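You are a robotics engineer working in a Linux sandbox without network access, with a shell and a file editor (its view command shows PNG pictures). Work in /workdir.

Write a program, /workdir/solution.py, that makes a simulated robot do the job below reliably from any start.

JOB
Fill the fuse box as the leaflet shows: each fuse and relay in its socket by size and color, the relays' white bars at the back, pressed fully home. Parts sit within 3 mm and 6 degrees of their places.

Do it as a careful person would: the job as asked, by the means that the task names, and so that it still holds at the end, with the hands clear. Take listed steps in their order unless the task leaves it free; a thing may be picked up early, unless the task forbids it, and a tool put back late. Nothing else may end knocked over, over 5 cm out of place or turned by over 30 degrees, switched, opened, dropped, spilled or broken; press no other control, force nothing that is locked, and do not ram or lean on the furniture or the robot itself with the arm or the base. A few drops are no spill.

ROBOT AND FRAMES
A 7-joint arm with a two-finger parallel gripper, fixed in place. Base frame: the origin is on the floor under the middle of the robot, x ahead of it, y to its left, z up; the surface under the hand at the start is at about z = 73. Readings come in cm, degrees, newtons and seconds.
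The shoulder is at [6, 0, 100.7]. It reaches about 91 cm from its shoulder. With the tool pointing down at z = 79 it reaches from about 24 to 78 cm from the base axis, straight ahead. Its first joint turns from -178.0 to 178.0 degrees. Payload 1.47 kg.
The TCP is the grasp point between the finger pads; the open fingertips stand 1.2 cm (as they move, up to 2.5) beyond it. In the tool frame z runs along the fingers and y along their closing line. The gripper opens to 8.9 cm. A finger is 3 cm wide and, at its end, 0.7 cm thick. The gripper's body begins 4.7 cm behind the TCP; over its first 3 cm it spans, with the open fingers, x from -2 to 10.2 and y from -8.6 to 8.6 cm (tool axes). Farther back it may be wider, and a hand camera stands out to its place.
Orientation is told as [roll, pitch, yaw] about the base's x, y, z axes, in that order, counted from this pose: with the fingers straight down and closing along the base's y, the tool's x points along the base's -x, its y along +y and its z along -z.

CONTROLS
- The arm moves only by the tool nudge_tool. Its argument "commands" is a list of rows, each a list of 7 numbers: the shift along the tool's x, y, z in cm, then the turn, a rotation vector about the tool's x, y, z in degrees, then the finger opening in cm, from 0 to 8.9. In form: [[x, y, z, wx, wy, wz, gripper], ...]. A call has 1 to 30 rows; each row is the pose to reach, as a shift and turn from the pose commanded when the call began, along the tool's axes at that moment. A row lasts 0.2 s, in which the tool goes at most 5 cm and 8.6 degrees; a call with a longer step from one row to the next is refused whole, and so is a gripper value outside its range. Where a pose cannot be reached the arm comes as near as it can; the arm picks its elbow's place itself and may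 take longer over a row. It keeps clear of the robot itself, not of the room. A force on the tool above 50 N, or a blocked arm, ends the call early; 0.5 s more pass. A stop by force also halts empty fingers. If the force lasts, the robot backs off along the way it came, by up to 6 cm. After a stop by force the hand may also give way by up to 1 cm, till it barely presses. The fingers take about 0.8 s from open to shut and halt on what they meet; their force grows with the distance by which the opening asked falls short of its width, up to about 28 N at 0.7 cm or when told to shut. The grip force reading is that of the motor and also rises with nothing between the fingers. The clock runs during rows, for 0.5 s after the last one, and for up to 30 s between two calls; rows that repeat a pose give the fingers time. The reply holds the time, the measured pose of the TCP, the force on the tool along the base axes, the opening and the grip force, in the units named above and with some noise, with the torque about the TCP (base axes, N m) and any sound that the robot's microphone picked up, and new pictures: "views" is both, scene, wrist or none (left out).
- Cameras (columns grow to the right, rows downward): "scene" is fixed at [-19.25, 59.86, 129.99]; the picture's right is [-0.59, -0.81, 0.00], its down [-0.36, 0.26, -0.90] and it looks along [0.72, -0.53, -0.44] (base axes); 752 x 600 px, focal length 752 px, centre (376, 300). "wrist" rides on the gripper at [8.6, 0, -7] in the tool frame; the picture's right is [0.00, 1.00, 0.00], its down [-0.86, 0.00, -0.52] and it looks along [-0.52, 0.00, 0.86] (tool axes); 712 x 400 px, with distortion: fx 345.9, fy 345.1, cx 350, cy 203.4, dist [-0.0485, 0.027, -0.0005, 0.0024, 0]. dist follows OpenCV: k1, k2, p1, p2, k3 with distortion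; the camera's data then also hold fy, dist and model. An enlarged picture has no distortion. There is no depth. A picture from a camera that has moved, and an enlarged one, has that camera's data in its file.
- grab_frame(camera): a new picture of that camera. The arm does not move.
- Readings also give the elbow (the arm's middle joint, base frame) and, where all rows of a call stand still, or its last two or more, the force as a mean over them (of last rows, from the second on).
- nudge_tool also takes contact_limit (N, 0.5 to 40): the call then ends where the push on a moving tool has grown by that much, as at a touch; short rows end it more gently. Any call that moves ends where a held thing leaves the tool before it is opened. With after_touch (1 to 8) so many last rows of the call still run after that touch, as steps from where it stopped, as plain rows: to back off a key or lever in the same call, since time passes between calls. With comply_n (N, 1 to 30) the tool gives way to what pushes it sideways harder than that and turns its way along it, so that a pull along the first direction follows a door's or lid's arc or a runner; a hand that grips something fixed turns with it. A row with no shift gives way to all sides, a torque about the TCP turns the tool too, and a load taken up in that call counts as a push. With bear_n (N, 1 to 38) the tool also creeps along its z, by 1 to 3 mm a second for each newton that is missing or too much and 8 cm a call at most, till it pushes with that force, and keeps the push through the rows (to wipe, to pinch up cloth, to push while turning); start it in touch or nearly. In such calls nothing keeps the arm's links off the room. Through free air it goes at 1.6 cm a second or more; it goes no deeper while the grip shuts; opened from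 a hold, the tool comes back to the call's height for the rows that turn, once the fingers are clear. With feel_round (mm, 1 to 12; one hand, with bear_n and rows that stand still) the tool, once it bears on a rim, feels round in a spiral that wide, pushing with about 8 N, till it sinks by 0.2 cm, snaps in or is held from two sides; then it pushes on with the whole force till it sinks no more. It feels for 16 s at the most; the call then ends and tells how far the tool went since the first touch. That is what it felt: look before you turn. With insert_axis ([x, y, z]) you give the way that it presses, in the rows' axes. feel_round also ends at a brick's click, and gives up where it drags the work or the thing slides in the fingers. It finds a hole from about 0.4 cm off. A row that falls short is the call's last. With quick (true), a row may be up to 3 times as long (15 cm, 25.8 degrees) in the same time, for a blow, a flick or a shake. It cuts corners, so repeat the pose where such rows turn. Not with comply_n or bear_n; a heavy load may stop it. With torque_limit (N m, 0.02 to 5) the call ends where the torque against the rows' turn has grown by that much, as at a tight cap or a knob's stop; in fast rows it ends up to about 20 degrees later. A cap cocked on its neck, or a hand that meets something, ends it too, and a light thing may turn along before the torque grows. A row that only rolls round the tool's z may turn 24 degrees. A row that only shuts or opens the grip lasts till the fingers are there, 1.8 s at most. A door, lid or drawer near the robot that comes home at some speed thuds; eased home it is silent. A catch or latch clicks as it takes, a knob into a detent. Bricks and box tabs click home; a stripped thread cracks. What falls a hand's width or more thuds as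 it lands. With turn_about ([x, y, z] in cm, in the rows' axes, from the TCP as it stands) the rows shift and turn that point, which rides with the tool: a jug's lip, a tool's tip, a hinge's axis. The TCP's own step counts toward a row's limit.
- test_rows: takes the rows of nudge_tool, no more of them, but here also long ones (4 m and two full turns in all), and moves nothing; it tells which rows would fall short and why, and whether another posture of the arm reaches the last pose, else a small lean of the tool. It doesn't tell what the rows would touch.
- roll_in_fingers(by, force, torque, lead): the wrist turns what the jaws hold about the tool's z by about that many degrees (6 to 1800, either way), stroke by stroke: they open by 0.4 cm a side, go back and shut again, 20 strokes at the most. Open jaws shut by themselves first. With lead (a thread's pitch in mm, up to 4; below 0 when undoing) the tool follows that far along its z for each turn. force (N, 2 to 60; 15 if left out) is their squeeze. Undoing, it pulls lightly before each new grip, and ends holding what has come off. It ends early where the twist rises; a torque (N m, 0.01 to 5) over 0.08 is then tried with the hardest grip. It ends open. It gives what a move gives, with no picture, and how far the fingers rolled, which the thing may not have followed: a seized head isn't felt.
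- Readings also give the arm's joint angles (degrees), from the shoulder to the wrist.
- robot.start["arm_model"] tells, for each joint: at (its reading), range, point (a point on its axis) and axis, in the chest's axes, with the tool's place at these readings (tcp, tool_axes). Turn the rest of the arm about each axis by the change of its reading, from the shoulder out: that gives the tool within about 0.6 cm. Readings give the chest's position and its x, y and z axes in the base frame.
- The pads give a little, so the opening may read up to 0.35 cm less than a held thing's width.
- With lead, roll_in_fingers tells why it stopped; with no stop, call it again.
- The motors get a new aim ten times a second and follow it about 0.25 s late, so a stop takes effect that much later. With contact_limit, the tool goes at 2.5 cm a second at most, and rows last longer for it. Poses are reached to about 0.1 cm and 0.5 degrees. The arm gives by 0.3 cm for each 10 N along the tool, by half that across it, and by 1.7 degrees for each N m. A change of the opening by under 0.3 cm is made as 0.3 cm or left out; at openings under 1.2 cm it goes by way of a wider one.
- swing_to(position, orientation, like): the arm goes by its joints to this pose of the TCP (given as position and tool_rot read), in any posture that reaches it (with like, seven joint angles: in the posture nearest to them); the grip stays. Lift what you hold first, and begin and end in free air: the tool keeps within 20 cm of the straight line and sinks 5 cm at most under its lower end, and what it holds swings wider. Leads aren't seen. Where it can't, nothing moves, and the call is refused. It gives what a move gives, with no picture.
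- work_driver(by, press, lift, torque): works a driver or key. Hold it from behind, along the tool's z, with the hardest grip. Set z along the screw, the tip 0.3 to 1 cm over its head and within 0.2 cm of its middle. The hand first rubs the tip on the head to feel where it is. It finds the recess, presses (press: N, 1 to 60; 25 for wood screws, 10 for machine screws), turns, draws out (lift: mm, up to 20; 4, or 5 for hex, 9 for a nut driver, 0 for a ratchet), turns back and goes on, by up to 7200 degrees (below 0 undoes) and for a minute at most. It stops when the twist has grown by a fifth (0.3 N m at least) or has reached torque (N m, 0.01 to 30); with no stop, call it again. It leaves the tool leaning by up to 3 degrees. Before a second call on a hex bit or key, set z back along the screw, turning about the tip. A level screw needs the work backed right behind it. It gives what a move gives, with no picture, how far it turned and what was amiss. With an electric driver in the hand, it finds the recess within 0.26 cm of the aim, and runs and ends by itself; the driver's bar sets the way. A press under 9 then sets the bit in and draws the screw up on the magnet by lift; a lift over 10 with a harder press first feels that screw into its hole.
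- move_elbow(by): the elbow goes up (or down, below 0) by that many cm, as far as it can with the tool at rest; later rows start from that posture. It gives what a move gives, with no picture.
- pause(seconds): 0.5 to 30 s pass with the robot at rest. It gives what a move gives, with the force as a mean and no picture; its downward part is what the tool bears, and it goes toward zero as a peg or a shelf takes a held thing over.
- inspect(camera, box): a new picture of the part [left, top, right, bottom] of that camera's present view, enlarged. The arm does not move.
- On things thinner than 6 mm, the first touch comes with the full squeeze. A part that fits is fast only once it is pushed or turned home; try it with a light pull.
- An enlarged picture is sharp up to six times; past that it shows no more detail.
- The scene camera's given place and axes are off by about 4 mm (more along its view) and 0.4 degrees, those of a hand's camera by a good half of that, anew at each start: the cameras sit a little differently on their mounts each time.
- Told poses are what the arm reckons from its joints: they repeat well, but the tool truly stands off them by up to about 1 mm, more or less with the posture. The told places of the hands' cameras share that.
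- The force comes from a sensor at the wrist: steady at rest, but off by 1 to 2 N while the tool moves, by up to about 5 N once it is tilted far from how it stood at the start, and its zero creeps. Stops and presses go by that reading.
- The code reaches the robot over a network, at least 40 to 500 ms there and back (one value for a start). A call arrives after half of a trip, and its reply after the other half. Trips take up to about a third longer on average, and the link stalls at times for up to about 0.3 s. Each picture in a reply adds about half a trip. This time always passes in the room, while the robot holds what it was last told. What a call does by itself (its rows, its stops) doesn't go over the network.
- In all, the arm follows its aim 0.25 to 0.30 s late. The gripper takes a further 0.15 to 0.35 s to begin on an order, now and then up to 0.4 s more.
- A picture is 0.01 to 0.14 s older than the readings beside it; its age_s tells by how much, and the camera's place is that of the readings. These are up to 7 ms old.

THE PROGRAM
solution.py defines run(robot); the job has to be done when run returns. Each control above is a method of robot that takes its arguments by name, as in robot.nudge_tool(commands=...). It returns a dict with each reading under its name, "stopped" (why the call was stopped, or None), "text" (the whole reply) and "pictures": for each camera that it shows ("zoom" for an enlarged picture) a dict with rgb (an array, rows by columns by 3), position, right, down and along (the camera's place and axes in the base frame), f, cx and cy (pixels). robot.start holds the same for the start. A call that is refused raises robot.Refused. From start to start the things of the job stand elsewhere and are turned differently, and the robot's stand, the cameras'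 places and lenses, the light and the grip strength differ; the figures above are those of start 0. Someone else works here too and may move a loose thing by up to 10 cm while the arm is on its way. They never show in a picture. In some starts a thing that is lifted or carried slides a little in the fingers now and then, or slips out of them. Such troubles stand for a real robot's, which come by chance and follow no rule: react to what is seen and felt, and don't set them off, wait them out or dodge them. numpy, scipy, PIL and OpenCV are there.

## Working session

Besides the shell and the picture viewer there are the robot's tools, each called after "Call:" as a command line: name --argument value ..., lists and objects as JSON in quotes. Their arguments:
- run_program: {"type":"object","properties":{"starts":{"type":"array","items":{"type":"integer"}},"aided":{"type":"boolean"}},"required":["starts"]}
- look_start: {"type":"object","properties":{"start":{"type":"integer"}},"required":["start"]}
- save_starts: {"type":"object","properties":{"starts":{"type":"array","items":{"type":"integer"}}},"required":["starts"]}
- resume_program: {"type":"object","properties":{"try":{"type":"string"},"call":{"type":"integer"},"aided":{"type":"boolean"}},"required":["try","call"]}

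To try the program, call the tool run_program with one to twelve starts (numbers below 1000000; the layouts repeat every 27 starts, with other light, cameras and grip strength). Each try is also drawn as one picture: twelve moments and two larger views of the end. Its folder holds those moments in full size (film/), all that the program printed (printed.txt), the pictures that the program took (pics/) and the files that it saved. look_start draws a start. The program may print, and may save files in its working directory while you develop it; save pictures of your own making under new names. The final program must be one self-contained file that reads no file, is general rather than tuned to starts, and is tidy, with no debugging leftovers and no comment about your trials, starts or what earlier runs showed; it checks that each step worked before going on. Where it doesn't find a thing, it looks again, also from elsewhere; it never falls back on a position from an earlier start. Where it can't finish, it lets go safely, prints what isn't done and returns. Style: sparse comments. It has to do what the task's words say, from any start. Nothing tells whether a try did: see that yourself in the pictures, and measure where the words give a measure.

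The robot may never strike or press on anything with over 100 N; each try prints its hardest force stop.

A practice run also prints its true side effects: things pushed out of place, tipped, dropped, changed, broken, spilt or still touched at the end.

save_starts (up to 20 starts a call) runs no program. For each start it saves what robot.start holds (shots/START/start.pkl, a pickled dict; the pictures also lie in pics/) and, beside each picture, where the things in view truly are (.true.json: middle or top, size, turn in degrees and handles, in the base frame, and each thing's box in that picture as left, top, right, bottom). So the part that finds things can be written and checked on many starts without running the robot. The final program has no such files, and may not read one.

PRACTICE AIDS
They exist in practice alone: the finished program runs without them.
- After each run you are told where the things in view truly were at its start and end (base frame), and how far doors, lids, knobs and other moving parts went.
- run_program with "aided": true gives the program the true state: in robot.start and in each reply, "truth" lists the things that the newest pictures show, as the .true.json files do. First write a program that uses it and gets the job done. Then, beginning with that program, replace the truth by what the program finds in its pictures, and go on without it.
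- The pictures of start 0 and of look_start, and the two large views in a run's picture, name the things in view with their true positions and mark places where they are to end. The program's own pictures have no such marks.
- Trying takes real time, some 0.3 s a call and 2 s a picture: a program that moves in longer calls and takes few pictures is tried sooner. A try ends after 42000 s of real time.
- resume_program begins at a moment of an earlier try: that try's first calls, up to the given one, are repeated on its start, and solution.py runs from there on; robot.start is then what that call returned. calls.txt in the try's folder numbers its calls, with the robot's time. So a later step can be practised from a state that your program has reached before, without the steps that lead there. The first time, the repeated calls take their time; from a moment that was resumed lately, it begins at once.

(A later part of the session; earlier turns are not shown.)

```bash
cd /workdir && cat src/a_geom.py src/b_things.py src/c_arm.py
```

```text
"""Fills the fuse box with its relays and fuses. Lengths are in cm, poses are 4x4 matrices."""
import itertools
from contextlib import suppress
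from dataclasses import dataclass, replace
from functools import cached_property, lru_cache

import cv2
import numpy as np
from numpy.lib.stride_tricks import sliding_window_view
from scipy import ndimage
from scipy.optimize import least_squares
from scipy.spatial.transform import Rotation

# ---------------------------------------------------------------- geometry

X, Y, Z = np.eye(3)
CORNERS = np.array(list(itertools.product((-1.0, 1.0), repeat=3)))


def norm(v):
    return np.linalg.norm(v, axis=-1)


def unit(v):
    return v / np.maximum(norm(v), 1e-9)[..., None]


def turn(axis, degrees):
    return Rotation.from_rotvec(np.multiply.outer(np.radians(degrees), axis)).as_matrix()


def pose(rotation=np.eye(3), position=(0, 0, 0)):
    shape = np.broadcast_shapes(np.shape(rotation)[:-2], np.shape(position)[:-1])
    T = np.zeros(shape + (4, 4))
    T[..., :3, :3], T[..., :3, 3], T[..., 3, 3] = rotation, position, 1
    return T


def flat_pose(x, y, z, yaw):
    return pose(turn(Z, yaw), (x, y, z))


def bearing(v):
    return np.degrees(np.arctan2(v[1], v[0]))


def yaw_of(T):
    return bearing(T[:, 0])


def inv(T):
    return np.linalg.inv(T)


def apply(T, points):
    points = np.asarray(points, float)
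    if T.ndim == 2:
        return points @ T[:3, :3].T + T[:3, 3]
    return points @ np.swapaxes(T[..., :3, :3], -1, -2) + T[..., None, :3, 3]


def shifted(T, by):
    return pose(T[..., :3, :3], T[..., :3, 3] + by)


def angle_between(A, B):
    cosine = ((A[..., :3, :3] * B[..., :3, :3]).sum((-1, -2)) - 1) / 2
    return np.degrees(np.arccos(np.clip(cosine, -1, 1)))


def grid(*axes):
    return np.stack(np.meshgrid(*axes, indexing="ij"), -1).reshape(-1, len(axes))


def block(low, high, T=np.eye(4)):
    """A solid cuboid, as the pose of its middle and its half sizes."""
    low, high = np.asarray(low, float), np.asarray(high, float)
    return T @ pose(position=(low + high) / 2), np.abs(high - low) / 2


def placed(T, solids):
    return [(T @ S, half) for S, half in solids]


def grown(solids, by):
    return [(T, half + by) for T, half in solids]


def corners(solids):
    return np.concatenate([apply(T, CORNERS * half) for T, half in solids])


def near(point, solids, reach):
    return [solid for solid in solids if distance(point, [solid]) < reach]


def distance(points, solids):
    """Signed distance from each point to the nearest solid."""
    points = np.asarray(points, np.float32)
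    flat = np.ascontiguousarray(points.reshape(-1, 3).T)
    best = np.full(flat.shape[1], 99, np.float32)
    for T, half in solids:
        T = T.astype(np.float32)
        d = np.abs(T[:3, :3].T @ (flat - T[:3, 3:])) - half.astype(np.float32)[:, None]
        best = np.minimum(best, np.sqrt((np.maximum(d, 0) ** 2).sum(0)) + np.minimum(d.max(0), 0))
    return best.reshape(points.shape[:-1])


def separation(T, a, b):
    """The gap between a cuboid at the origin and one at each of the poses T, by their half sizes."""
    R, t = T[:, :3, :3], T[:, :3, 3]
    S, j, k = np.abs(R), [1, 2, 0], [2, 0, 1]
    faces = np.maximum(np.abs(t) - a - S @ b, np.abs((t[:, None] @ R)[:, 0]) - a @ S - b)
    edges = (np.abs(t[:, k, None] * R[:, j] - t[:, j, None] * R[:, k]) - a[j, None] * S[:, k]
             - a[k, None] * S[:, j] - b[j] * S[:, :, k] - b[k] * S[:, :, j])
    return np.maximum(faces.max(1), ((edges - 1e-3) / np.sqrt(1.000001 - R ** 2)).max((1, 2)))


def clearance(poses, solids, obstacles, most=1.0):
    """The least gap between the obstacles and the solids, carried to each of the poses."""
    gaps = np.full(len(poses), float(most))
    for S, half in solids:
        live = np.flatnonzero(gaps > -0.3)
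        T = poses[live] @ S
        for obstacle in obstacles:
            close = distance(T[:, :3, 3], [obstacle]) - norm(half) < gaps[live]
            if close.any():
                gap = separation(inv(obstacle[0]) @ T[close], obstacle[1], half)
                gaps[live[close]] = np.minimum(gaps[live[close]], gap)
    return gaps


def edges(solid, chamfer=0.0, spacing=0.25):
    """Points along a solid's edges, each with its stretch of the edge and the two faces' normals."""
    (T, half), rows = solid, []
    for along, a, b in itertools.permutations(np.eye(3)):
        length = 2 * (half @ along - 0.15)
        count = int(np.ceil(length / spacing))
        for n, m, i in itertools.product((a, -a), (b, -b), range(count)):
            point = along * length * ((i + 0.5) / count - 0.5) + n * half + m * (half - chamfer)
            rows.append((point, along * length / count, n, unit(n + m)))
    return carried(T, np.array(rows))


def carried(T, outline):
    outline = (outline.reshape(-1, 3) @ T[:3, :3].T).reshape(outline.shape)
    outline[:, 0] += T[:3, 3]
    return outline


def hidden(eye, points, solids):
    """Whether a solid lies between the eye and each point."""
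    result = np.zeros(len(points), bool)
    for T, half in solids:
        start = ((eye - T[:3, 3]) @ T[:3, :3]).reshape(-1, 3).T
        ray = T[:3, :3].T @ (points - eye).T + 1e-9
        a, b = (-half[:, None] - start) / ray, (half[:, None] - start) / ray
        enter, leave = np.minimum(a, b).max(0), np.maximum(a, b).min(0)
        result |= (enter < leave) & (enter < 1) & (leave > 0)
    return result


# ---------------------------------------------------------------- the things

@dataclass(frozen=True)
class Kind:
    """A part's shape. Its origin lies under the middle of its body, with z up and the bar at +x."""
    name: str
    size: tuple
    pin: float
    blades: tuple  # x, y, width along x, width along y
    window: tuple = None

    @property
    def keyed(self):
        return self.window is None

    @property
    def middle(self):
        return Z * self.size[2] / 2

    def gripped_at(self, axis):
        """The point midway between fingers that close along this axis."""
        return self.middle - Z * self.pin / 2 * (axis == 2)

    @cached_property
    def body(self):
        return pose(position=self.middle), np.array(self.size) / 2

    @cached_property
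    def prongs(self):
        return [block((x - a / 2, y - b / 2, -self.pin), (x + a / 2, y + b / 2, 0))
                for x, y, a, b in self.blades]

    @cached_property
    def solids(self):
        return [self.body, block(corners(self.prongs).min(0), corners(self.prongs).max(0))]

    @cached_property
    def cores(self):
        """Solids that hide what lies behind the part, but not its own edges."""
        return grown([self.body], -0.07) + grown(self.prongs, -0.02)

    @cached_property
    def prints(self):
        """A relay's white bar, or a fuse's two windows."""
        x, y, z = self.body[1]
        if self.keyed:
            return [block((x - 0.49, 0.13 - y, 2 * z), (x - 0.12, y - 0.13, 2 * z + 0.01))]
        width, low, high = self.window
        return [block((-width / 2, side * y, low), (width / 2, side * (y + 0.01), high)) for side in (-1, 1)]

    @cached_property
    def outline(self):
        return np.concatenate([edges(self.body, 0.1)] + [edges(s) for s in self.prongs + self.prints])


LARGE = Kind("large relay", (2.8, 2.8, 2.6), 1.1,
             ((0, 0.84, 0.63, 0.08), (0, -0.84, 0.63, 0.08),
              (0.84, 0, 0.08, 0.63), (-0.8, 0, 0.63, 0.08)))
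SMALL = Kind("small relay", (2.3, 1.55, 2.6), 1.1,
             ((0.7, 0.45, 0.48, 0.08), (0.7, -0.45, 0.48, 0.08),
              (0, 0, 0.08, 0.63), (-0.75, 0, 0.08, 0.63)))
CARTRIDGE = Kind("cartridge fuse", (1.7, 1.3, 2.1), 1.0,
                 ((0, 0.36, 0.8, 0.08), (0, -0.36, 0.8, 0.08)), (0.76, 0.6, 1.4))
MAXI = Kind("maxi fuse", (2.9, 0.9, 2.2), 1.2,
            ((0.815, 0, 0.8, 0.08), (-0.815, 0, 0.8, 0.08)), (1.3, 0.6, 1.4))

# The leaflet's steps: the kind, its row's place on the box, the pitch, the colours from the left.
STEPS = ((LARGE, 6.2, 5.2, ("black", "grey", "grey", "black")),
         (SMALL, 2.0, 5.2, ("blue", "black", "blue", "black")),
         (CARTRIDGE, -1.8, 3.4, ("pink", "green", "red", "pink", "yellow", "green")),
         (MAXI, -6.0, 3.4, ("orange", "yellow", "blue", "green", "orange", "yellow")))


@dataclass(eq=False)
class Socket:
    kind: Kind
    colour: str
    number: int
    place: np.ndarray

    def __str__(self):
        return f"{self.kind.name} {self.number} ({self.colour})"

    def takes(self, part):
        return (part.kind, part.colour) == (self.kind, self.colour)


SOCKETS = [Socket(kind, colour, i + 1, np.array([x, pitch * ((len(colours) - 1) / 2 - i), 0]))
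           for kind, x, pitch, colours in STEPS for i, colour in enumerate(colours)]

HUES = {"red": 0, "orange": 28, "yellow": 53, "green": 138, "blue": 218, "pink": 321}
TAN = np.array([0.16, 0.05, -0.21])

# The box is told from the middle of its top, a tray likewise, the leaflet from its lower edge.
TABLE_GUESS, BOX_HEIGHT, TRAY_HEIGHT = 73.0, 4.23, 1.8
HOUSING = block((-9.3, -11, -BOX_HEIGHT), (9.3, 11, -0.03))
PLATE = block((-9.65, -13.8, -BOX_HEIGHT), (9.65, 13.8, -3.73))
FITTINGS = [block((9, -8.2, -3.3), (13.9, -5.8, -0.75)),
            *(block((-1.4, 11 * y, -3.8), (1.4, 12.9 * y, -3.0)) for y in (-1, 1)),
            *(block((-0.55, 11.5 * y, -3.8), (0.55, 12.6 * y, -2.5)) for y in (-1, 1)),
            *(block((8 * x, 12.2 * y, -3.8), (9.2 * x, 13.4 * y, -3.1)) for x in (-1, 1) for y in (-1, 1))]
TRAY = block((-7.9, -10.8, -TRAY_HEIGHT), (7.9, 10.8, 0))
PAGE = pose(turn(Y, -60), (0, 0, 0.3))
LEAFLET = [block((-0.3, -21.2, -0.5), (30, 21.2, 0.1), PAGE), block((0, -21.2, 0), (22, 21.2, 0.3))]
# The leaflet's pictures: x, y, height, width, turn, darkness.
PANELS = ((19.7, 15.3, 4.9, 7.6, -10, 1), (18.2, 5.2, 4.6, 7.8, -10, 0.5), (18.3, -4.8, 4.6, 7.8, -10, 0.5),
          (18.3, -14.9, 4.6, 7.8, -10, 0.5), (5.2, 14.9, 4.6, 7.8, -10, 0.5), (6.2, 2.5, 7.2, 11.8, -10, 1),
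          (5.2, -12.5, 8.4, 12.1, 0, 1), (28.1, 13.3, 2, 13.5, 0, 0.45), (12.6, -11.6, 1.4, 13, 0, 0.45))


# ---------------------------------------------------------------- the arm

class Trouble(Exception):
    """A step did not work."""


class Chain:
    """The arm's kinematics, for many postures at a time."""

    def __init__(self, start):
        model, chest = start["arm_model"], np.array(start["chest position"])
        self.zero, self.range = np.radians(model["at"]), np.radians(model["range"])
        self.points, self.axes = np.array(model["point"]) + chest, unit(np.array(model["axis"]))
        rotation = Rotation.from_matrix(np.transpose(model["tool_axes"])).as_matrix()
        self.tool = pose(rotation, model["tcp"] + chest)

    def forward(self, q):
        """The tool's poses, and each joint's point and axis."""
        T, points, axes = np.tile(np.eye(4), (len(q), 1, 1)), [], []
        for point, axis, angle in zip(self.points, self.axes, (q - self.zero).T):
            points.append(T[:, :3, :3] @ point + T[:, :3, 3])
            axes.append(T[:, :3, :3] @ axis)
            R = turn(axis, np.degrees(angle))
            T = T @ pose(R, point - R @ point)
        return T @ self.tool, np.stack(points, 1), np.stack(axes, 1)

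    def solve(self, goals, q, rounds=30):
        """Postures near q that reach the goals, with the elbow up and the joints off their ends."""
        low = self.range[:, 0] + np.radians([15, 10, 15, 20, 18, 30, 20])
        high = self.range[:, 1] - np.radians([15, 10, 15, 15, 18, 30, 20])
        swivel = np.diag([0, 0, 1e-4, 0, 0, 0, 0])
        q = np.array(np.broadcast_to(q, (len(goals), 7)))
        for i in range(rounds):
            T, points, axes = self.forward(q)
            twist = Rotation.from_matrix(goals[:, :3, :3] @ T[:, :3, :3].swapaxes(1, 2)).as_rotvec()
            error = np.c_[(goals[:, :3, 3] - T[:, :3, 3]) / 25, twist]
            J = np.concatenate([np.cross(axes, T[:, None, :3, 3] - points) / 25, axes], 2)
            over = np.clip(q, low, high) - q
            damping = 2e-4 + 0.05 * norm(error)[:, None] + 0.3 * (over != 0)
            A = J @ J.swapaxes(1, 2) + swivel + damping[:, None] * np.eye(7)
            b = J @ error[..., None] + (0.3 * over - q @ swivel)[..., None]
            step = np.linalg.solve(A, b)[..., 0]
            q += step / np.maximum(1, np.abs(step).max(1, keepdims=True) / 0.5)
        return q, norm(error) < 0.008

    def postures(self, goals):
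        """Several postures for each goal, with a cost that is infinite where one falls short."""
        wrists = np.array([(0, 1, -2.1), (0, 1, 0), (0, 1, 2.1), (2, -0.8, -1.6), (2, -0.8, 1.6),
                           (-2, -0.8, -1.6), (-2, -0.8, 1.6)])
        many = np.repeat(goals, len(wrists), 0)
        away = many[:, :3, 3] - 22 * many[:, :3, 2] - self.points[0]
        q = np.zeros((len(many), 7))
        q[:, 0], q[:, 1], q[:, 3] = np.arctan2(away[:, 1], away[:, 0]), 0.4, 1.7
        q[:, 4:] = np.tile(wrists, (len(goals), 1))
        q, reached = self.solve(many, q)
        a = np.degrees(q)
        easy = np.clip(a, (-80, -35, 0, 45, -80, -45, -125), (80, 85, 0, 148, 80, 120, 125))
        cost = np.abs(a - easy) @ (1 / np.array([15, 15, 40, 15, 50, 20, 40]))
        reached &= (a[:, 3] < 158) & (a[:, 5] > -68)
        return q.reshape(len(goals), -1, 7), np.where(reached, cost, np.inf).reshape(len(goals), -1)

    def links(self, q):
        """Points along the forearm and the wrist."""
        T, points, axes = self.forward(q)
        elbow, wrist = points[:, 3], points[:, 5]
        flange = T[:, :3, 3] - 24.7 * T[:, :3, 2]
        share = np.linspace(0, 1, 9)[:, None, None]
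        return np.concatenate([elbow + share * (wrist - elbow), wrist - share * 20 * axes[:, 4],
                               wrist + share[::4] * (flange - wrist)]).swapaxes(0, 1)


def fingertip(gap):
    """How far the fingertips stand beyond the TCP."""
    return np.sqrt(5.5 ** 2 - (gap / 2 - 0.9) ** 2) - 3.0


def finger_solids(gap):
    tip, y = fingertip(gap), gap / 2
    shapes = (((-1.5, y, tip - 4.1), (1.5, y + 0.7, tip)),
              ((-0.8, y + 0.7, tip - 4.1), (0.8, y + 1.35, tip - 0.8)),
              ((-1.55, y + 0.2, tip - 7.2), (1.55, y + 1.7, tip - 3.9)),
              ((-0.9, y + 1.7, tip - 7.2), (0.9, y + 3.0, tip - 4.8)),
              ((-0.9, y + 3.0, tip - 9.0), (0.9, y + 4.3, tip - 6.0)))
    return [block(np.multiply(low, (1, side, 1)), np.multiply(high, (1, side, 1)))
            for low, high in shapes for side in (-1, 1)]


def skin(solids, spacing):
    """Points all over the solids' faces."""
    points = []
    for T, half in solids:
        inside = grid(*[np.linspace(-1, 1, int(np.ceil(2 * h / spacing)) + 1) for h in half])
        points.append(apply(T, inside[np.abs(inside).max(1) == 1] * half))
    return np.concatenate(points)


CAMERA = pose(turn(Y, -31), (8.6, 0, -7))
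PALM = grown([block((-2.2, -5.2, -8), (2.2, 5.2, -4.7)), block((-5.8, -1.6, -12), (-3.6, 1.6, -8)),
              block((-1.2, -1.3, -2.5), (1.2, 1.3, 0.1), CAMERA), block((-7.5, -0.5, -2), (0, 0.5, -1), CAMERA),
              block((-3.2, -5.2, -15), (3.2, 5.2, -8)), block((-3.6, -3.6, -28), (3.6, 3.6, -15))], 0.4)


class Arm:
    """The robot's controls in terms of poses."""

    def __init__(self, robot):
        self.robot, self.chain = robot, Chain(robot.start)
        self.read(robot.start)
        self.opening = min(self.gap, 8.9)
        self.lens = np.zeros(6)
        self.frame = robot.grab_frame(camera="wrist")["pictures"]["wrist"]
        self.mount = inv(self.T) @ View(self.frame).T

    def read(self, reply):
        rotation = Rotation.from_euler("xyz", reply["tool_rot"], degrees=True).as_matrix()
        self.T = pose(rotation @ np.diag([-1, 1, -1]), reply["position"])
        self.q, self.gap = np.radians(reply["joint angles"]), reply["finger_gap"]
        self.force, self.stopped = np.array(reply["wrist_force"]), reply["stopped"]
        self.heard = str(reply.get("heard") or "")

    @property
    def position(self):
        return self.T[:3, 3]

    def rows(self, rows, **options):
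        commands = [[float(v) for v in (*row, self.opening)] for row in rows]
        self.read(self.robot.nudge_tool(commands=commands, **options))

    def line(self, goal, step=3.0, settle=0, **options):
        change = inv(self.T) @ goal
        row = np.r_[change[:3, 3], Rotation.from_matrix(change[:3, :3]).as_rotvec(degrees=True)]
        count = int(np.clip(np.ceil(max(norm(row[:3]) / step, norm(row[3:]) / 7)), 1, 30 - settle))
        self.rows([row * min(1, (i + 1) / count) for i in range(count + settle)], **options)

    def shift(self, by, **options):
        self.line(shifted(self.T, by), **options)

    def swing(self, goal, q):
        angles = Rotation.from_matrix(goal[:3, :3] @ np.diag([-1, 1, -1])).as_euler("xyz", degrees=True)
        try:
            self.read(self.robot.swing_to(position=goal[:3, 3].tolist(), orientation=angles.tolist(),
                                          like=np.degrees(q).tolist()))
        except self.robot.Refused:
            return False
        return True

    def grip(self, opening):
        if opening != self.opening:
            self.opening = opening
            self.rows(np.zeros((3, 6)))

    def rest(self):
        self.read(self.robot.pause(seconds=0.5))

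    def camera_at(self, T):
        """The wrist camera as it would stand with the tool at T."""
        C = T @ self.mount
        told = dict(self.frame, right=C[:3, 0], down=C[:3, 1], along=C[:3, 2], position=C[:3, 3])
        return View(told, self.lens, placed(T, finger_solids(self.gap)))

    def picture(self):
        told = self.robot.grab_frame(camera="wrist")["pictures"]["wrist"]
        return View(told, self.lens, placed(self.T, finger_solids(self.gap)))

    def close_up(self, point, radius):
        camera = self.camera_at(self.T)
        size = camera.size
        share = np.clip(2 * radius * camera.f[0] / camera.depth(point) / size[1], 1 / 6, 1)
        half = size * share / 2
        middle = np.clip(camera.project(point), half, size - half)
        box = [int(round(v)) for v in (*(middle - half), *(middle + half))]
        told = self.robot.inspect(camera="wrist", box=box)["pictures"]["zoom"]
        return View(told, self.lens, camera.fingers)

    def overview(self):
        return View(self.robot.grab_frame(camera="scene")["pictures"]["scene"])
```

```bash
cd /workdir && cat src/f_scene.py src/g_plan.py src/h_hand.py
```

```text
# ---------------------------------------------------------------- the scene

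def find_leaflet(views, guess, reach):
    """The leaflet's pose within reach of a guess, and how well it matches."""
    points = grid(np.arange(0.6, 29.5, 1.5), np.arange(-20.25, 21, 1.5), [0])
    drawing = np.zeros(len(points))
    for x, y, a, b, yaw, darkness in PANELS:
        outside = distance(points, [(flat_pose(x, y, 0, yaw), np.array([a, b, 9]) / 2)])
        drawing -= darkness * np.clip(0.5 - outside / 0.8, 0, 1)
    points, best, step = apply(PAGE, points), guess, np.max(reach) / 14
    while True:
        steps = grid(*[np.arange(-r, r + 1e-6, s) for r, s in zip(reach, (0.7 * step, 0.7 * step, 2 * step))])
        poses = best @ pose(turn(Z, steps[:, 2]), steps * (1, 1, 0))
        scores, many = 0, apply(poses, points)
        for view in views:
            image = np.dstack([blur(view.rgb.mean(-1), 1 + step), ~view.cover(view.fingers, 0.3)])
            image[[0, -1]] = image[:, [0, -1]] = 0
            shade, shown = np.moveaxis(view.sample(many, image), -1, 0)
            count = shown.sum(1, keepdims=True) + 1e-6
            a, b = (shown * (v - (shown * v).sum(1, keepdims=True) / count) for v in (shade, drawing))
            scores = scores + (a * b).sum(1) / (norm(a) * norm(b) + 1) * shown.mean(1)
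        best, reach, step = poses[scores.argmax()], (step, step, 3 * step), step / 2.1
        if step < 0.08:
            return scores.max(), best


def tint(rgb):
    """A colour apart from its brightness."""
    logs = np.log(rgb + 0.08)
    return logs - logs.mean(-1, keepdims=True)


def hue(rgb):
    return cv2.cvtColor(np.float32(rgb).reshape(-1, 1, 3), cv2.COLOR_RGB2HSV)[..., 0].reshape(np.shape(rgb)[:-1])


def disc(radius):
    return cv2.getStructuringElement(cv2.MORPH_ELLIPSE, (2 * radius + 1,) * 2)


def crisp(rgb):
    """The pixels on edges that are too sharp for a shadow's."""
    fine, coarse = (np.sqrt(sum((g ** 2).sum(-1) for g in np.gradient(blur(np.log(rgb + 40.0), sigma), axis=(0, 1))))
                    for sigma in (0.8, 2.5))
    return (fine > 0.035) & (fine > 1.6 * coarse)


class Scene:
    """What is known of the things on the table."""

    SCALE, HALF = 4, (50, 80)

    def __init__(self, box, leaflet=None):
        self.box, self.table = box, box[2, 3] - BOX_HEIGHT
        self.leaflet, self.trays, self.parts, self.filled = leaflet, [], [], {}
        self.raster = sheet(shifted(box, -Z * BOX_HEIGHT), self.HALF, self.SCALE)
        self.white = self.top = None

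    def seat(self, socket):
        return self.box @ pose(position=socket.place)

    def missing(self):
        """The sockets for which no part is known."""
        sockets = [socket for socket in SOCKETS if socket not in self.filled]
        for part in self.parts:
            taken = next((socket for socket in sockets if socket.takes(part)), None)
            sockets = [socket for socket in sockets if socket is not taken]
        return sockets

    def missing_kinds(self):
        return list(dict.fromkeys(socket.kind for socket in self.missing()))

    def on_box(self, part):
        return distance(part.middle, grown(placed(self.box, [HOUSING]), 9 * Z)) < 0

    @property
    def surfaces(self):
        return placed(self.box, [PLATE, HOUSING]) + [placed(T, [TRAY])[0] for T in self.trays]

    @property
    def furniture(self):
        stand = [] if self.leaflet is None else placed(self.leaflet, LEAFLET)
        return self.surfaces + placed(self.box, FITTINGS) + stand

    def solids(self, but=None):
        parts = [part for part in self.parts + list(self.filled.values()) if part is not but]
        return self.furniture + [solid for part in parts for solid in part.solids]

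    def obstacles(self, but=None):
        return [block((-50, -200, self.table - 50), (200, 200, self.table))] + self.solids(but)

    def blockers(self, point, but=None):
        return grown(near(point, self.solids(but), 14), -0.08)

    def levels(self, point):
        """The heights on which a part near this point may rest, and whether they have holes."""
        tops = {part.kind.size[2] for part in self.filled.values() if norm((part.middle - point)[:2]) < 3}
        found, covered = [(self.box[2, 3] + top, False) for top in tops], False
        for T, half in self.surfaces[::-1]:
            z = T[2, 3] + half[2]
            outside = distance(np.r_[point[:2], z], [(T, half + 9 * Z)])
            if outside < 2 and not covered:
                found.append((z, bool(z > self.table + 1)))
                covered = outside < -2
        return found + [(self.table, False)] * (not covered)

    def mosaic(self, views, images, points):
        """The mean over the views of their images at the points; the last channel is the weight."""
        total = sum(view.sample(points, image.astype(np.float32)) * view.shows(points)[..., None]
                    for view, image in zip(views, images))
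        return total[..., :-1] / np.maximum(total[..., -1:], 0.5), total[..., -1]

    def plan_view(self, views, height):
        """The colours on a level plane, as seen past the fingers, the box and the leaflet."""
        fixed = placed(self.box, [PLATE, HOUSING]) + placed(self.leaflet, LEAFLET)
        images = [np.dstack([view.rgb, np.ones(view.rgb.shape[:2])]) * ~view.cover(view.fingers + fixed, 0.3)[..., None]
                  for view in views]
        return self.mosaic(views, images, self.raster + Z * height)

    def find_table(self, views):
        colours, seen = self.plan_view(views, 0)
        self.white = np.median(colours[(seen > 0.9) & (norm(self.raster - self.box[:3, 3]) < 26)], 0)
        colours = colours / self.white
        light = (norm(tint(colours)) < 0.08) & (colours.mean(-1) > 0.65)
        labels, count = ndimage.label(cv2.morphologyEx(light.astype(np.uint8), cv2.MORPH_OPEN, disc(8)))
        kept = np.isin(labels, labels[norm(self.raster - self.box[:3, 3]) < 45]) & (labels > 0)
        self.top = cv2.fillConvexPoly(np.zeros(kept.shape, np.uint8), cv2.convexHull(cv2.findNonZero(np.uint8(kept))), 1)

    def find_trays(self, views):
        colours, seen = self.plan_view(views, TRAY_HEIGHT)
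        shade = tint(colours / self.white)
        votes = np.float32((norm(shade - TAN) < 0.15) * 1.0 - (norm(shade) < 0.08) * (seen > 0.9)) * self.top
        inside = distance(sheet(np.eye(4), (15, 15), self.SCALE), [(np.eye(4), TRAY[1])])
        drawing, self.trays = np.float32((inside < 0) * 2.0 - (inside < 1)), []
        templates = {yaw: ndimage.rotate(drawing, yaw, reshape=False, order=1) for yaw in range(0, 180, 2)}
        while True:
            score, offset, yaw = max(((*summit(cv2.matchTemplate(votes, template, cv2.TM_CCORR)), yaw)
                                      for yaw, template in templates.items()), key=lambda item: item[0])
            if score < 0.45 * (inside < 0).sum():
                return
            T = self.box @ flat_pose(*offset / self.SCALE, TRAY_HEIGHT - BOX_HEIGHT, yaw)
            self.trays.append(T)
            votes[distance(self.raster, placed(T, [TRAY])) < 0.5] = -1

    def strange(self, view):
        """The pixels that the known things don't explain, and those that could show something."""
        image = blur(view.rgb, 0.7) / self.white
        shade, light = tint(image), image.mean(-1)
        plate, housing, *trays = self.surfaces
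        known = self.solids()[len(self.surfaces):]
        open_ = ~view.cover(known + view.fingers, 0.4)
        pixels = grid(*[np.arange(n) for n in light.shape])[:, ::-1]
        cells = (apply(inv(self.box), view.on_plane(pixels, self.table))[:, :2] + self.HALF) * self.SCALE
        open_ &= ndimage.map_coordinates(cv2.erode(self.top, disc(5)), cells.T, order=0).reshape(light.shape) > 0
        bare, wide = ~view.cover(self.surfaces, 0.4), ~view.cover([(T, half - (0.3, 0.3, 0)) for T, half in self.surfaces])
        plain = wide & (norm(shade) < 0.11) & (light > 0.42)
        plain |= view.cover([housing], 0.3) & (norm(shade) < 0.16)
        plain |= view.cover(trays, 0.3) & (norm(shade - TAN) < 0.16) & (light > 0.3)
        plain |= view.cover([plate], 0.3) & (np.abs(hue(image) - 47) < 9) & (np.ptp(image, axis=-1) < 0.78) & (light > 0.2)
        odd = cv2.morphologyEx(np.uint8(~plain & open_), cv2.MORPH_OPEN, disc(3)) > 0
        sharp = ndimage.binary_fill_holes(cv2.dilate(np.uint8(crisp(view.rgb) & bare & open_), disc(2)))
        return np.dstack([(odd | sharp) & open_, open_])

    def spots(self, views, least):
        """The places where the views show something unknown, the plainest first."""
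        points = self.raster + 0.8 * Z
        for T, half in self.surfaces:
            points[distance(self.raster, [(T, half + Z)]) < 0, 2] = T[2, 3] + half[2] + 0.8
        odd = blur(self.mosaic(views, [self.strange(view) for view in views], points)[0][..., 0], 0.8 * self.SCALE)
        peaks = (odd > least) & (odd == cv2.dilate(odd, disc(2 * self.SCALE)))
        self.odd = odd  #DEV
        return list(points[peaks][np.argsort(-odd[peaks])])

    def box_spots(self, views):
        """The places on the box where a missing part most likely lies, since a dark one hardly shows."""
        fits, spots = [], []
        for spot in apply(self.box, grid(np.linspace(-8, 8, 6), np.linspace(-9.6, 9.6, 7), [1.2])):
            fits.append(recognise(views, spot, self.missing_kinds(), self.levels(spot), self.blockers(spot)))
        for fit in sorted(fits, key=lambda fit: -fit.evidence):
            if self.has_room(fit) and all(norm(fit.middle - spot) > 1.5 for spot in spots):
                log('  box spot', fit.middle, round(fit.share, 2), round(fit.length))  #DEV
                spots.append(fit.middle)
        return spots[:3]

    def has_room(self, part):
        return clearance(part.T[None], [part.kind.body], self.obstacles())[0] > -0.45

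    def identify(self, views, spot, thorough):
        """The part that close-ups show at a spot, if it is a new one."""
        blockers, levels = self.blockers(spot), self.levels(spot)
        part = recognise(views, spot, [kind for kind, *_ in STEPS], levels, blockers)
        fits = [part]  #DEV
        if thorough and part.share < 0.78 and self.missing():
            leaning = recognise(views, spot, self.missing_kinds(), levels, blockers, leaning=True)
            fits.append(leaning)  #DEV
            if leaning.share > 0.6 and leaning.evidence > part.evidence:
                part = leaning
        part = best_turned(views, part, blockers)
        part.colour = colour_of(views, part, self.white, blockers)
        log('  seen', spot, len(views), part.colour, part.kind.name, part.middle, part.T[2, :3], round(part.share, 2), round(part.length), *(['lean %.2f %.2f' % (fits[0].share, fits[1].share)] if len(fits) > 1 else []))  #DEV
        keep('seen', views, part, spot)  #DEV
        return part if part.share > 0.55 and part.evidence > 5 and part.colour and self.has_room(part) else None

    def free_spots(self, part):
        """Two open places on the table within easy reach."""
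        spots = self.raster[::6, ::6].reshape(-1, 3)
        inland = ndimage.distance_transform_edt(self.top)[::6, ::6].ravel() / self.SCALE
        merit = np.minimum(distance(spots, self.solids(part)), 10) + np.interp(inland, (0, 7, 14), (-50, 0, 3))
        merit -= 0.25 * np.abs(norm(spots[:, :2]) - 46) + 0.03 * norm(spots - self.box[:3, 3])
        for _ in range(2):
            spot = spots[merit.argmax()]
            merit[norm(spots - spot) < 12] = -99
            yield spot

    def free_poses(self, part):
        """Sets of poses in which a part can be put down in the open, the handiest first."""
        flat, edgewise = (turn(X, 90) @ turn(Z, rolls) for rolls in ((0, 180), (90, 270)))
        for spot in self.free_spots(part):
            for turns in [turn(Z, (0, 90))] * part.kind.keyed + [flat, edgewise]:
                yield [resting(part.kind, turn(Z, bearing(spot) + yaw) @ R, spot) for R in turns for yaw in (0, 180)]

    def carried_poses(self, part):
        """Poses in the open in which a part rests on the same face as now."""
        R = max(Rotation.create_group("O").as_matrix(), key=lambda R: R[2] @ part.T[2, :3])
        spot = next(self.free_spots(part))
        return [resting(part.kind, turn(Z, yaw) @ R, spot) for yaw in range(0, 360, 90)]


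# ---------------------------------------------------------------- choosing a grasp

RELEASE = 0.55  # how far the fingers open to let go


@dataclass
class Plan:
    """A way to take a part and bring it to a goal."""
    cost: float
    part: Part
    goal: np.ndarray
    grasp: np.ndarray  # the tool's pose in the part's frame
    width: float
    opening: float
    skew: float


@lru_cache(maxsize=None)
def grasps(kind, axis):
    """The grasps that close along one of a part's axes: their width, poses and weakness."""
    closing, half = np.eye(3)[axis], kind.body[1] - 0.1
    width, middle = kind.size[axis] + kind.pin * closing[2], kind.gripped_at(axis)
    face = grid(*[[0] if c else np.linspace(-0.95, 0.95, 20) for c in closing]) * half
    offsets = grid(np.arange(-2.1, 2.2, 0.3), [0], np.arange(-0.9, 2.0, 0.07))
    base, poses, weakness = np.c_[np.roll(closing, -1), closing, np.roll(closing, 1)], [], []
    for angle, flip in itertools.product(range(0, 360, 5), (0, 180)):
        R = turn(closing, angle) @ base @ turn(Z, flip)
        x, _, z = (face @ R).T
        pad = (np.abs(x - offsets[:, :1]) < 1.5) & (z < offsets[:, 2:])
        share, area = pad.mean(1), pad.mean(1) * 4 * half.prod() / half[axis]
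        aside = norm((pad @ face)[:, :2]) / np.maximum(pad.sum(1), 1)
        firm = share > 0.6 if axis == 2 else area > 0.35
        poses.append(pose(R, middle + (offsets[firm] - Z * fingertip(width)) @ R.T))
        weakness.append((2 / np.sqrt(area + 1e-6) + aside + 0.1 * np.abs(offsets[:, 0]) + 2 * closing[2])[firm])
    return width, np.concatenate(poses), np.concatenate(weakness)


def hand_solids(width, opening):
    return finger_solids(opening) + finger_solids(width)[:2] + PALM


def lean(T):
    """The tool's angle from pointing straight down."""
    return np.degrees(np.arccos(np.clip(-T[..., 2, 2], -1, 1)))


def way_up(T):
    """The steepest direction in which the fingers slide along what is between them."""
    return unit(Z - T[..., :3, 1] * T[..., 2:3, 1])


def crowding(poses, solids, obstacles, steepest):
    """A cost for the hand's nearness to things, infinite where it would touch them."""
    costs, upright = np.full(len(poses), np.inf), lean(poses) < steepest
    if upright.any():
        gaps = clearance(poses[upright], solids, near(poses[0, :3, 3], obstacles, 30), 0.6)
        costs[upright] = np.where(gaps > 0.12, 0.15 / np.maximum(gaps, 0.12), np.inf)
    return costs


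def plan_transfer(chain, part, goals, obstacles, skews=(0,)):
    """The best grasp that suits both the part as it lies and one of the goals, or None.
    A skewed grasp meets the part askew by so many degrees and turns it as the fingers shut."""
    plans, kind = [], part.kind
    for axis, skew in itertools.product(np.flatnonzero(np.abs(part.T[2, :3]) < 0.7), skews):
        width, G, weakness = grasps(kind, axis)
        R = turn(part.T[2, :3], skew)
        across = (corners(kind.solids) - kind.middle) @ R[:, axis]
        centred = kind.middle + R[:, axis] * (across.max() + across.min()) / 2
        G = pose(R, centred - R @ kind.gripped_at(axis)) @ G
        openings = np.ptp(across) + np.array([1.2, 0.6])
        taking = np.array([crowding(part.T @ G, hand_solids(width, o), obstacles, 72) for o in openings])
        taking += [[0], [0.5]] + weakness + lean(part.T @ G) / 60 + bool(skew) * (2 + abs(skew) / 10)
        usable = np.isfinite(taking.min(0))
        G, openings, taking = G[usable], openings[taking.argmin(0)[usable]], taking.min(0)[usable]
        for goal in goals:
            if abs(goal[2, axis]) < 0.1 and (not skew or goal[2, :3] @ part.T[2, :3] > 0.8):
                tools = goal @ G
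                costs = taking + crowding(tools, hand_solids(width, width + RELEASE), obstacles, 62) + lean(tools) / 25
                order = np.argsort(costs)[:np.isfinite(costs).sum()]
                firsts = np.unique(G[order, :3, :3].reshape(-1, 9), axis=0, return_index=True)[1]
                plans += [Plan(costs[i], part, goal, G[i], width, openings[i], skew) for i in order[firsts]]
    if not plans:
        return None
    tools = np.array([(part.T @ plan.grasp, plan.goal @ plan.grasp) for plan in plans])
    rough = np.round(tools.reshape(-1, 4, 4) / (0.01, 0.01, 0.01, 0.5)).reshape(-1, 16)
    _, firsts, same = np.unique(rough, axis=0, return_index=True, return_inverse=True)
    strain = chain.postures(tools.reshape(-1, 4, 4)[firsts])[1].min(1)[same].reshape(-1, 2).sum(1)
    for rise in (1, 2, 4):
        raised = shifted(tools[:, 0], rise * way_up(tools[:, 0]))
        for opening in {plan.opening for plan in plans}:
            these = np.flatnonzero([plan.opening == opening for plan in plans])
            strain[these[clearance(raised[these], hand_solids(opening, opening), obstacles) < 0.1]] = np.inf
    for plan, extra in zip(plans, strain):
        plan.cost += extra
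    best = min(plans, key=lambda plan: plan.cost)
    return best if np.isfinite(best.cost) else None


def plan_drag(chain, part, obstacles):
    """A pose for the shut fingertips on a hemmed-in part, and the slide that gives it most room."""
    heights = corners(part.solids)[:, 2]
    walls = [s for s in near(part.middle, obstacles, 15) if corners([s])[:, 2].max() > heights.min() + 0.3]
    lengths = np.arange(1, 7, 0.5)
    slides = (turn(Z, np.arange(0, 360, 15)) @ X)[:, None] * lengths[:, None]
    gaps = clearance(shifted(part.T, slides.reshape(-1, 3)), part.kind.solids, walls, 2.5).reshape(-1, len(lengths))
    merit = gaps + 6 * np.minimum(np.minimum.accumulate(gaps, 1), 0) - 0.15 * lengths
    merit -= 0.3 * np.maximum(norm((part.middle + slides)[..., :2]) - 82, 0)
    top = np.r_[part.middle[:2], corners(part.solids[:1])[:, 2].max()]
    tools = np.array([pose(turn(Z, yaw) @ turn(Y, 180 + tilt), top) @ pose(position=(aside, 0, -fingertip(0)))
                      for yaw in range(0, 360, 15) for tilt, aside in ((0, 0), (0, -1), (0, 1), (25, 1.5), (55, 1.5))])
    strain = chain.postures(tools)[1].min(1) + 0.5 * norm((tools[:, :3, 3] - top)[:, :2]) + lean(tools) / 15
    for slide in slides.reshape(-1, 3)[np.argsort(-merit.ravel())[:60]]:
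        costs = strain + sum(crowding(shifted(tools, by), hand_solids(0, 0), obstacles, 90)
                             for by in np.linspace(0, slide, 5))
        if np.isfinite(costs.min()):
            return tools[costs.argmin()], slide
    raise Trouble("the fingers find no room at the part")


# ---------------------------------------------------------------- moving about

class Hand(Arm):
    """The arm among the things of a scene, with what it holds."""

    def __init__(self, robot):
        super().__init__(robot)
        self.scene = None
        self.held = None  # a Part, told in the tool's frame

    def solids(self):
        return hand_solids(self.gap, self.gap) + (self.held.solids if self.held else [])

    def obstacles(self):
        return self.scene.obstacles() if self.scene else [block((-50, -200, 0), (200, 200, TABLE_GUESS + 12))]

    def room(self, q, most=2.5):
        """The least gap between the arm and the things, in each posture."""
        links = distance(self.chain.links(q), self.obstacles()).min(1) - 4.5
        return np.minimum(links, clearance(self.chain.forward(q)[0], self.solids(), self.obstacles(), most))

    def can_swing(self, a, b):
        q = np.linspace(a, b, 6 + int(np.abs(b - a).max() * 20))
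        path, gaps = self.chain.forward(q)[0][:, :3, 3], self.room(q)
        stray = norm(path[:, None] - np.linspace(path[0], path[-1], 20)).min(1).max()
        return (stray < 17 and path[:, 2].min() > path[[0, -1], 2].min() - 4
                and gaps.min() > min(2.0, gaps[0] - 0.2, gaps[-1] - 0.2))

    def choices(self, goals):
        """The best posture for each goal, and its cost from here."""
        q, costs = self.chain.postures(goals)
        costs = costs + 0.3 * np.abs(q - self.q).max(-1)
        return q[np.arange(len(q)), costs.argmin(1)], costs.min(1)

    def route(self, goal, q):
        """A chain of postures that leads clear of everything to the goal."""
        ends, postures = np.array([self.T, goal]), np.array([self.q, q])
        if self.can_swing(*postures):
            return [q]
        for rise, back in ((4, 0), (9, 0), (9, 0.12), (16, 0), (16, 0.2), (24, 0.1), (24, 0.3)):
            away = shifted(ends, Z * rise - back * ends[:, :3, 3] * (1, 1, 0))
            a, b = self.chain.solve(away, postures)[0]
            for route in ([a, q], [b, q], [a, b, q], [*np.linspace(a, b, 5), q]):
                if all(self.can_swing(*leg) for leg in zip([self.q] + route, route)):
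                    return route
        raise Trouble("no clear way leads there")

    def advance(self, q, goal=None, halvings=3):
        """Swings to a posture. A swing that is refused is halved, and in the end taken as a line."""
        goal = self.chain.forward(q[None])[0][0] if goal is None else goal
        if not (self.can_swing(self.q, q) and self.swing(goal, q)):
            if halvings and np.abs(q - self.q).max() > 0.3:
                self.advance((self.q + q) / 2, None, halvings - 1)
                self.advance(q, goal, halvings - 1)
            else:
                log('   by line')  #DEV
                self.line(goal)
        if np.abs(self.q - q).max() > .35: log('   posture differs', np.degrees(q).round(), np.degrees(self.q).round())  #DEV
        self.check_hold()
        if self.stopped:
            raise Trouble(f"the arm was stopped: {self.stopped}")

    def travel(self, goal, q=None):
        if q is None:
            (q,), (cost,) = self.choices(goal[None])
            if not np.isfinite(cost):
                raise Trouble("a place is out of reach")
        for via in self.route(goal, q)[:-1]:
            self.advance(via)
        self.advance(q, goal)
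        self.rest()

    def above(self, T, opening):
        """The pose over T at which the hand and its load are well clear of everything."""
        solids = hand_solids(opening, opening) + (self.held.solids if self.held else [])
        poses = shifted(T, np.arange(3.5, 12)[:, None] * way_up(T))
        return poses[clearance(poses, solids, self.obstacles(), 2.0).argmax()]

    def rise(self):
        if clearance(self.T[None], self.solids(), self.obstacles(), 2.0)[0] < 1.9:
            self.line(self.above(self.T, self.gap), step=1.5)

    def check_hold(self):
        if self.held and self.gap < 0.5:
            self.held = None
            raise Trouble("the part slipped out of the fingers")

    def let_go(self):
        self.grip(self.gap + RELEASE)
        part, self.held = replace(self.held, T=self.T @ self.held.T), None
        return part

    def viewpoints(self, point, directions, reach, rolls=range(0, 360, 45)):
        """For each direction from the point, the best pose and posture to see it from, and a cost."""
        cameras = []
        for direction, roll in itertools.product(directions, rolls):
            right = unit(np.cross(X, direction))
            R = np.c_[right, np.cross(right, direction), -direction] @ turn(Z, -roll) @ turn(X, -8)
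            cameras.append(pose(R, point + reach * direction))
        tools = np.array(cameras) @ inv(self.mount)
        q, costs = self.choices(tools)
        costs[self.room(q) < 2.4] = np.inf
        best = costs.reshape(len(directions), -1).argmin(1) + len(rolls) * np.arange(len(directions))
        return tools[best], q[best], costs[best]

    def look_at(self, point, direction, reach, rolls=range(0, 360, 45)):
        """Brings the camera as nearly as it can to that side of the point."""
        directions = np.r_[[unit(direction)], SIDES]
        tools, q, costs = self.viewpoints(point, directions, reach, rolls)
        best = (costs + 8 * norm(directions - directions[0])).argmin()
        if not np.isfinite(costs[best]):
            raise Trouble("a place can't be looked at")
        self.travel(tools[best], q[best])

    def go_round(self, point, count=3, reach=22):
        """Brings the camera to several sides of the point, and yields at each."""
        tools, q, costs = self.viewpoints(point, SIDES, reach)
        eyes, blockers = point + reach * SIDES, self.scene.furniture
        costs += 2 * np.mean([hidden(eyes, np.tile(point + offset, (len(eyes), 1)), blockers)
                              for offset in (X, -X, Y, -Y)], 0) / 0.25
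        sets = np.array(list(itertools.combinations(range(len(SIDES)), count)))
        spread = norm(SIDES[sets] - np.roll(SIDES[sets], 1, 1)).min(1)
        chosen = [i for i in sets[(np.minimum(costs, 50)[sets].mean(1) - 5 * spread).argmin()] if costs[i] < 50]
        while chosen:
            i = min(chosen, key=lambda i: np.abs(q[i] - self.q).max())
            chosen.remove(i)
            self.travel(tools[i], q[i])
            yield

    def settle(self, goal, point, within):
        """Corrects the tool until a point of its frame is where the goal would put it."""
        for _ in range(5):
            miss = apply(goal, point) - apply(self.T, point)
            log('     settle', miss, angle_between(goal, self.T).round(2))  #DEV
            if norm(miss * (1, 1, 0.5)) < within and angle_between(goal, self.T) < 0.8:
                return
            if angle_between(goal, self.T) < 0.8:
                self.shift(0.8 * miss, settle=1)
            else:
                self.line(goal, settle=1)
            self.check_hold()


SIDES = np.array([Z] + [turn(Z, yaw) @ turn(Y, tilt) @ Z for tilt in (18, 35) for yaw in range(0, 360, 30)])
```

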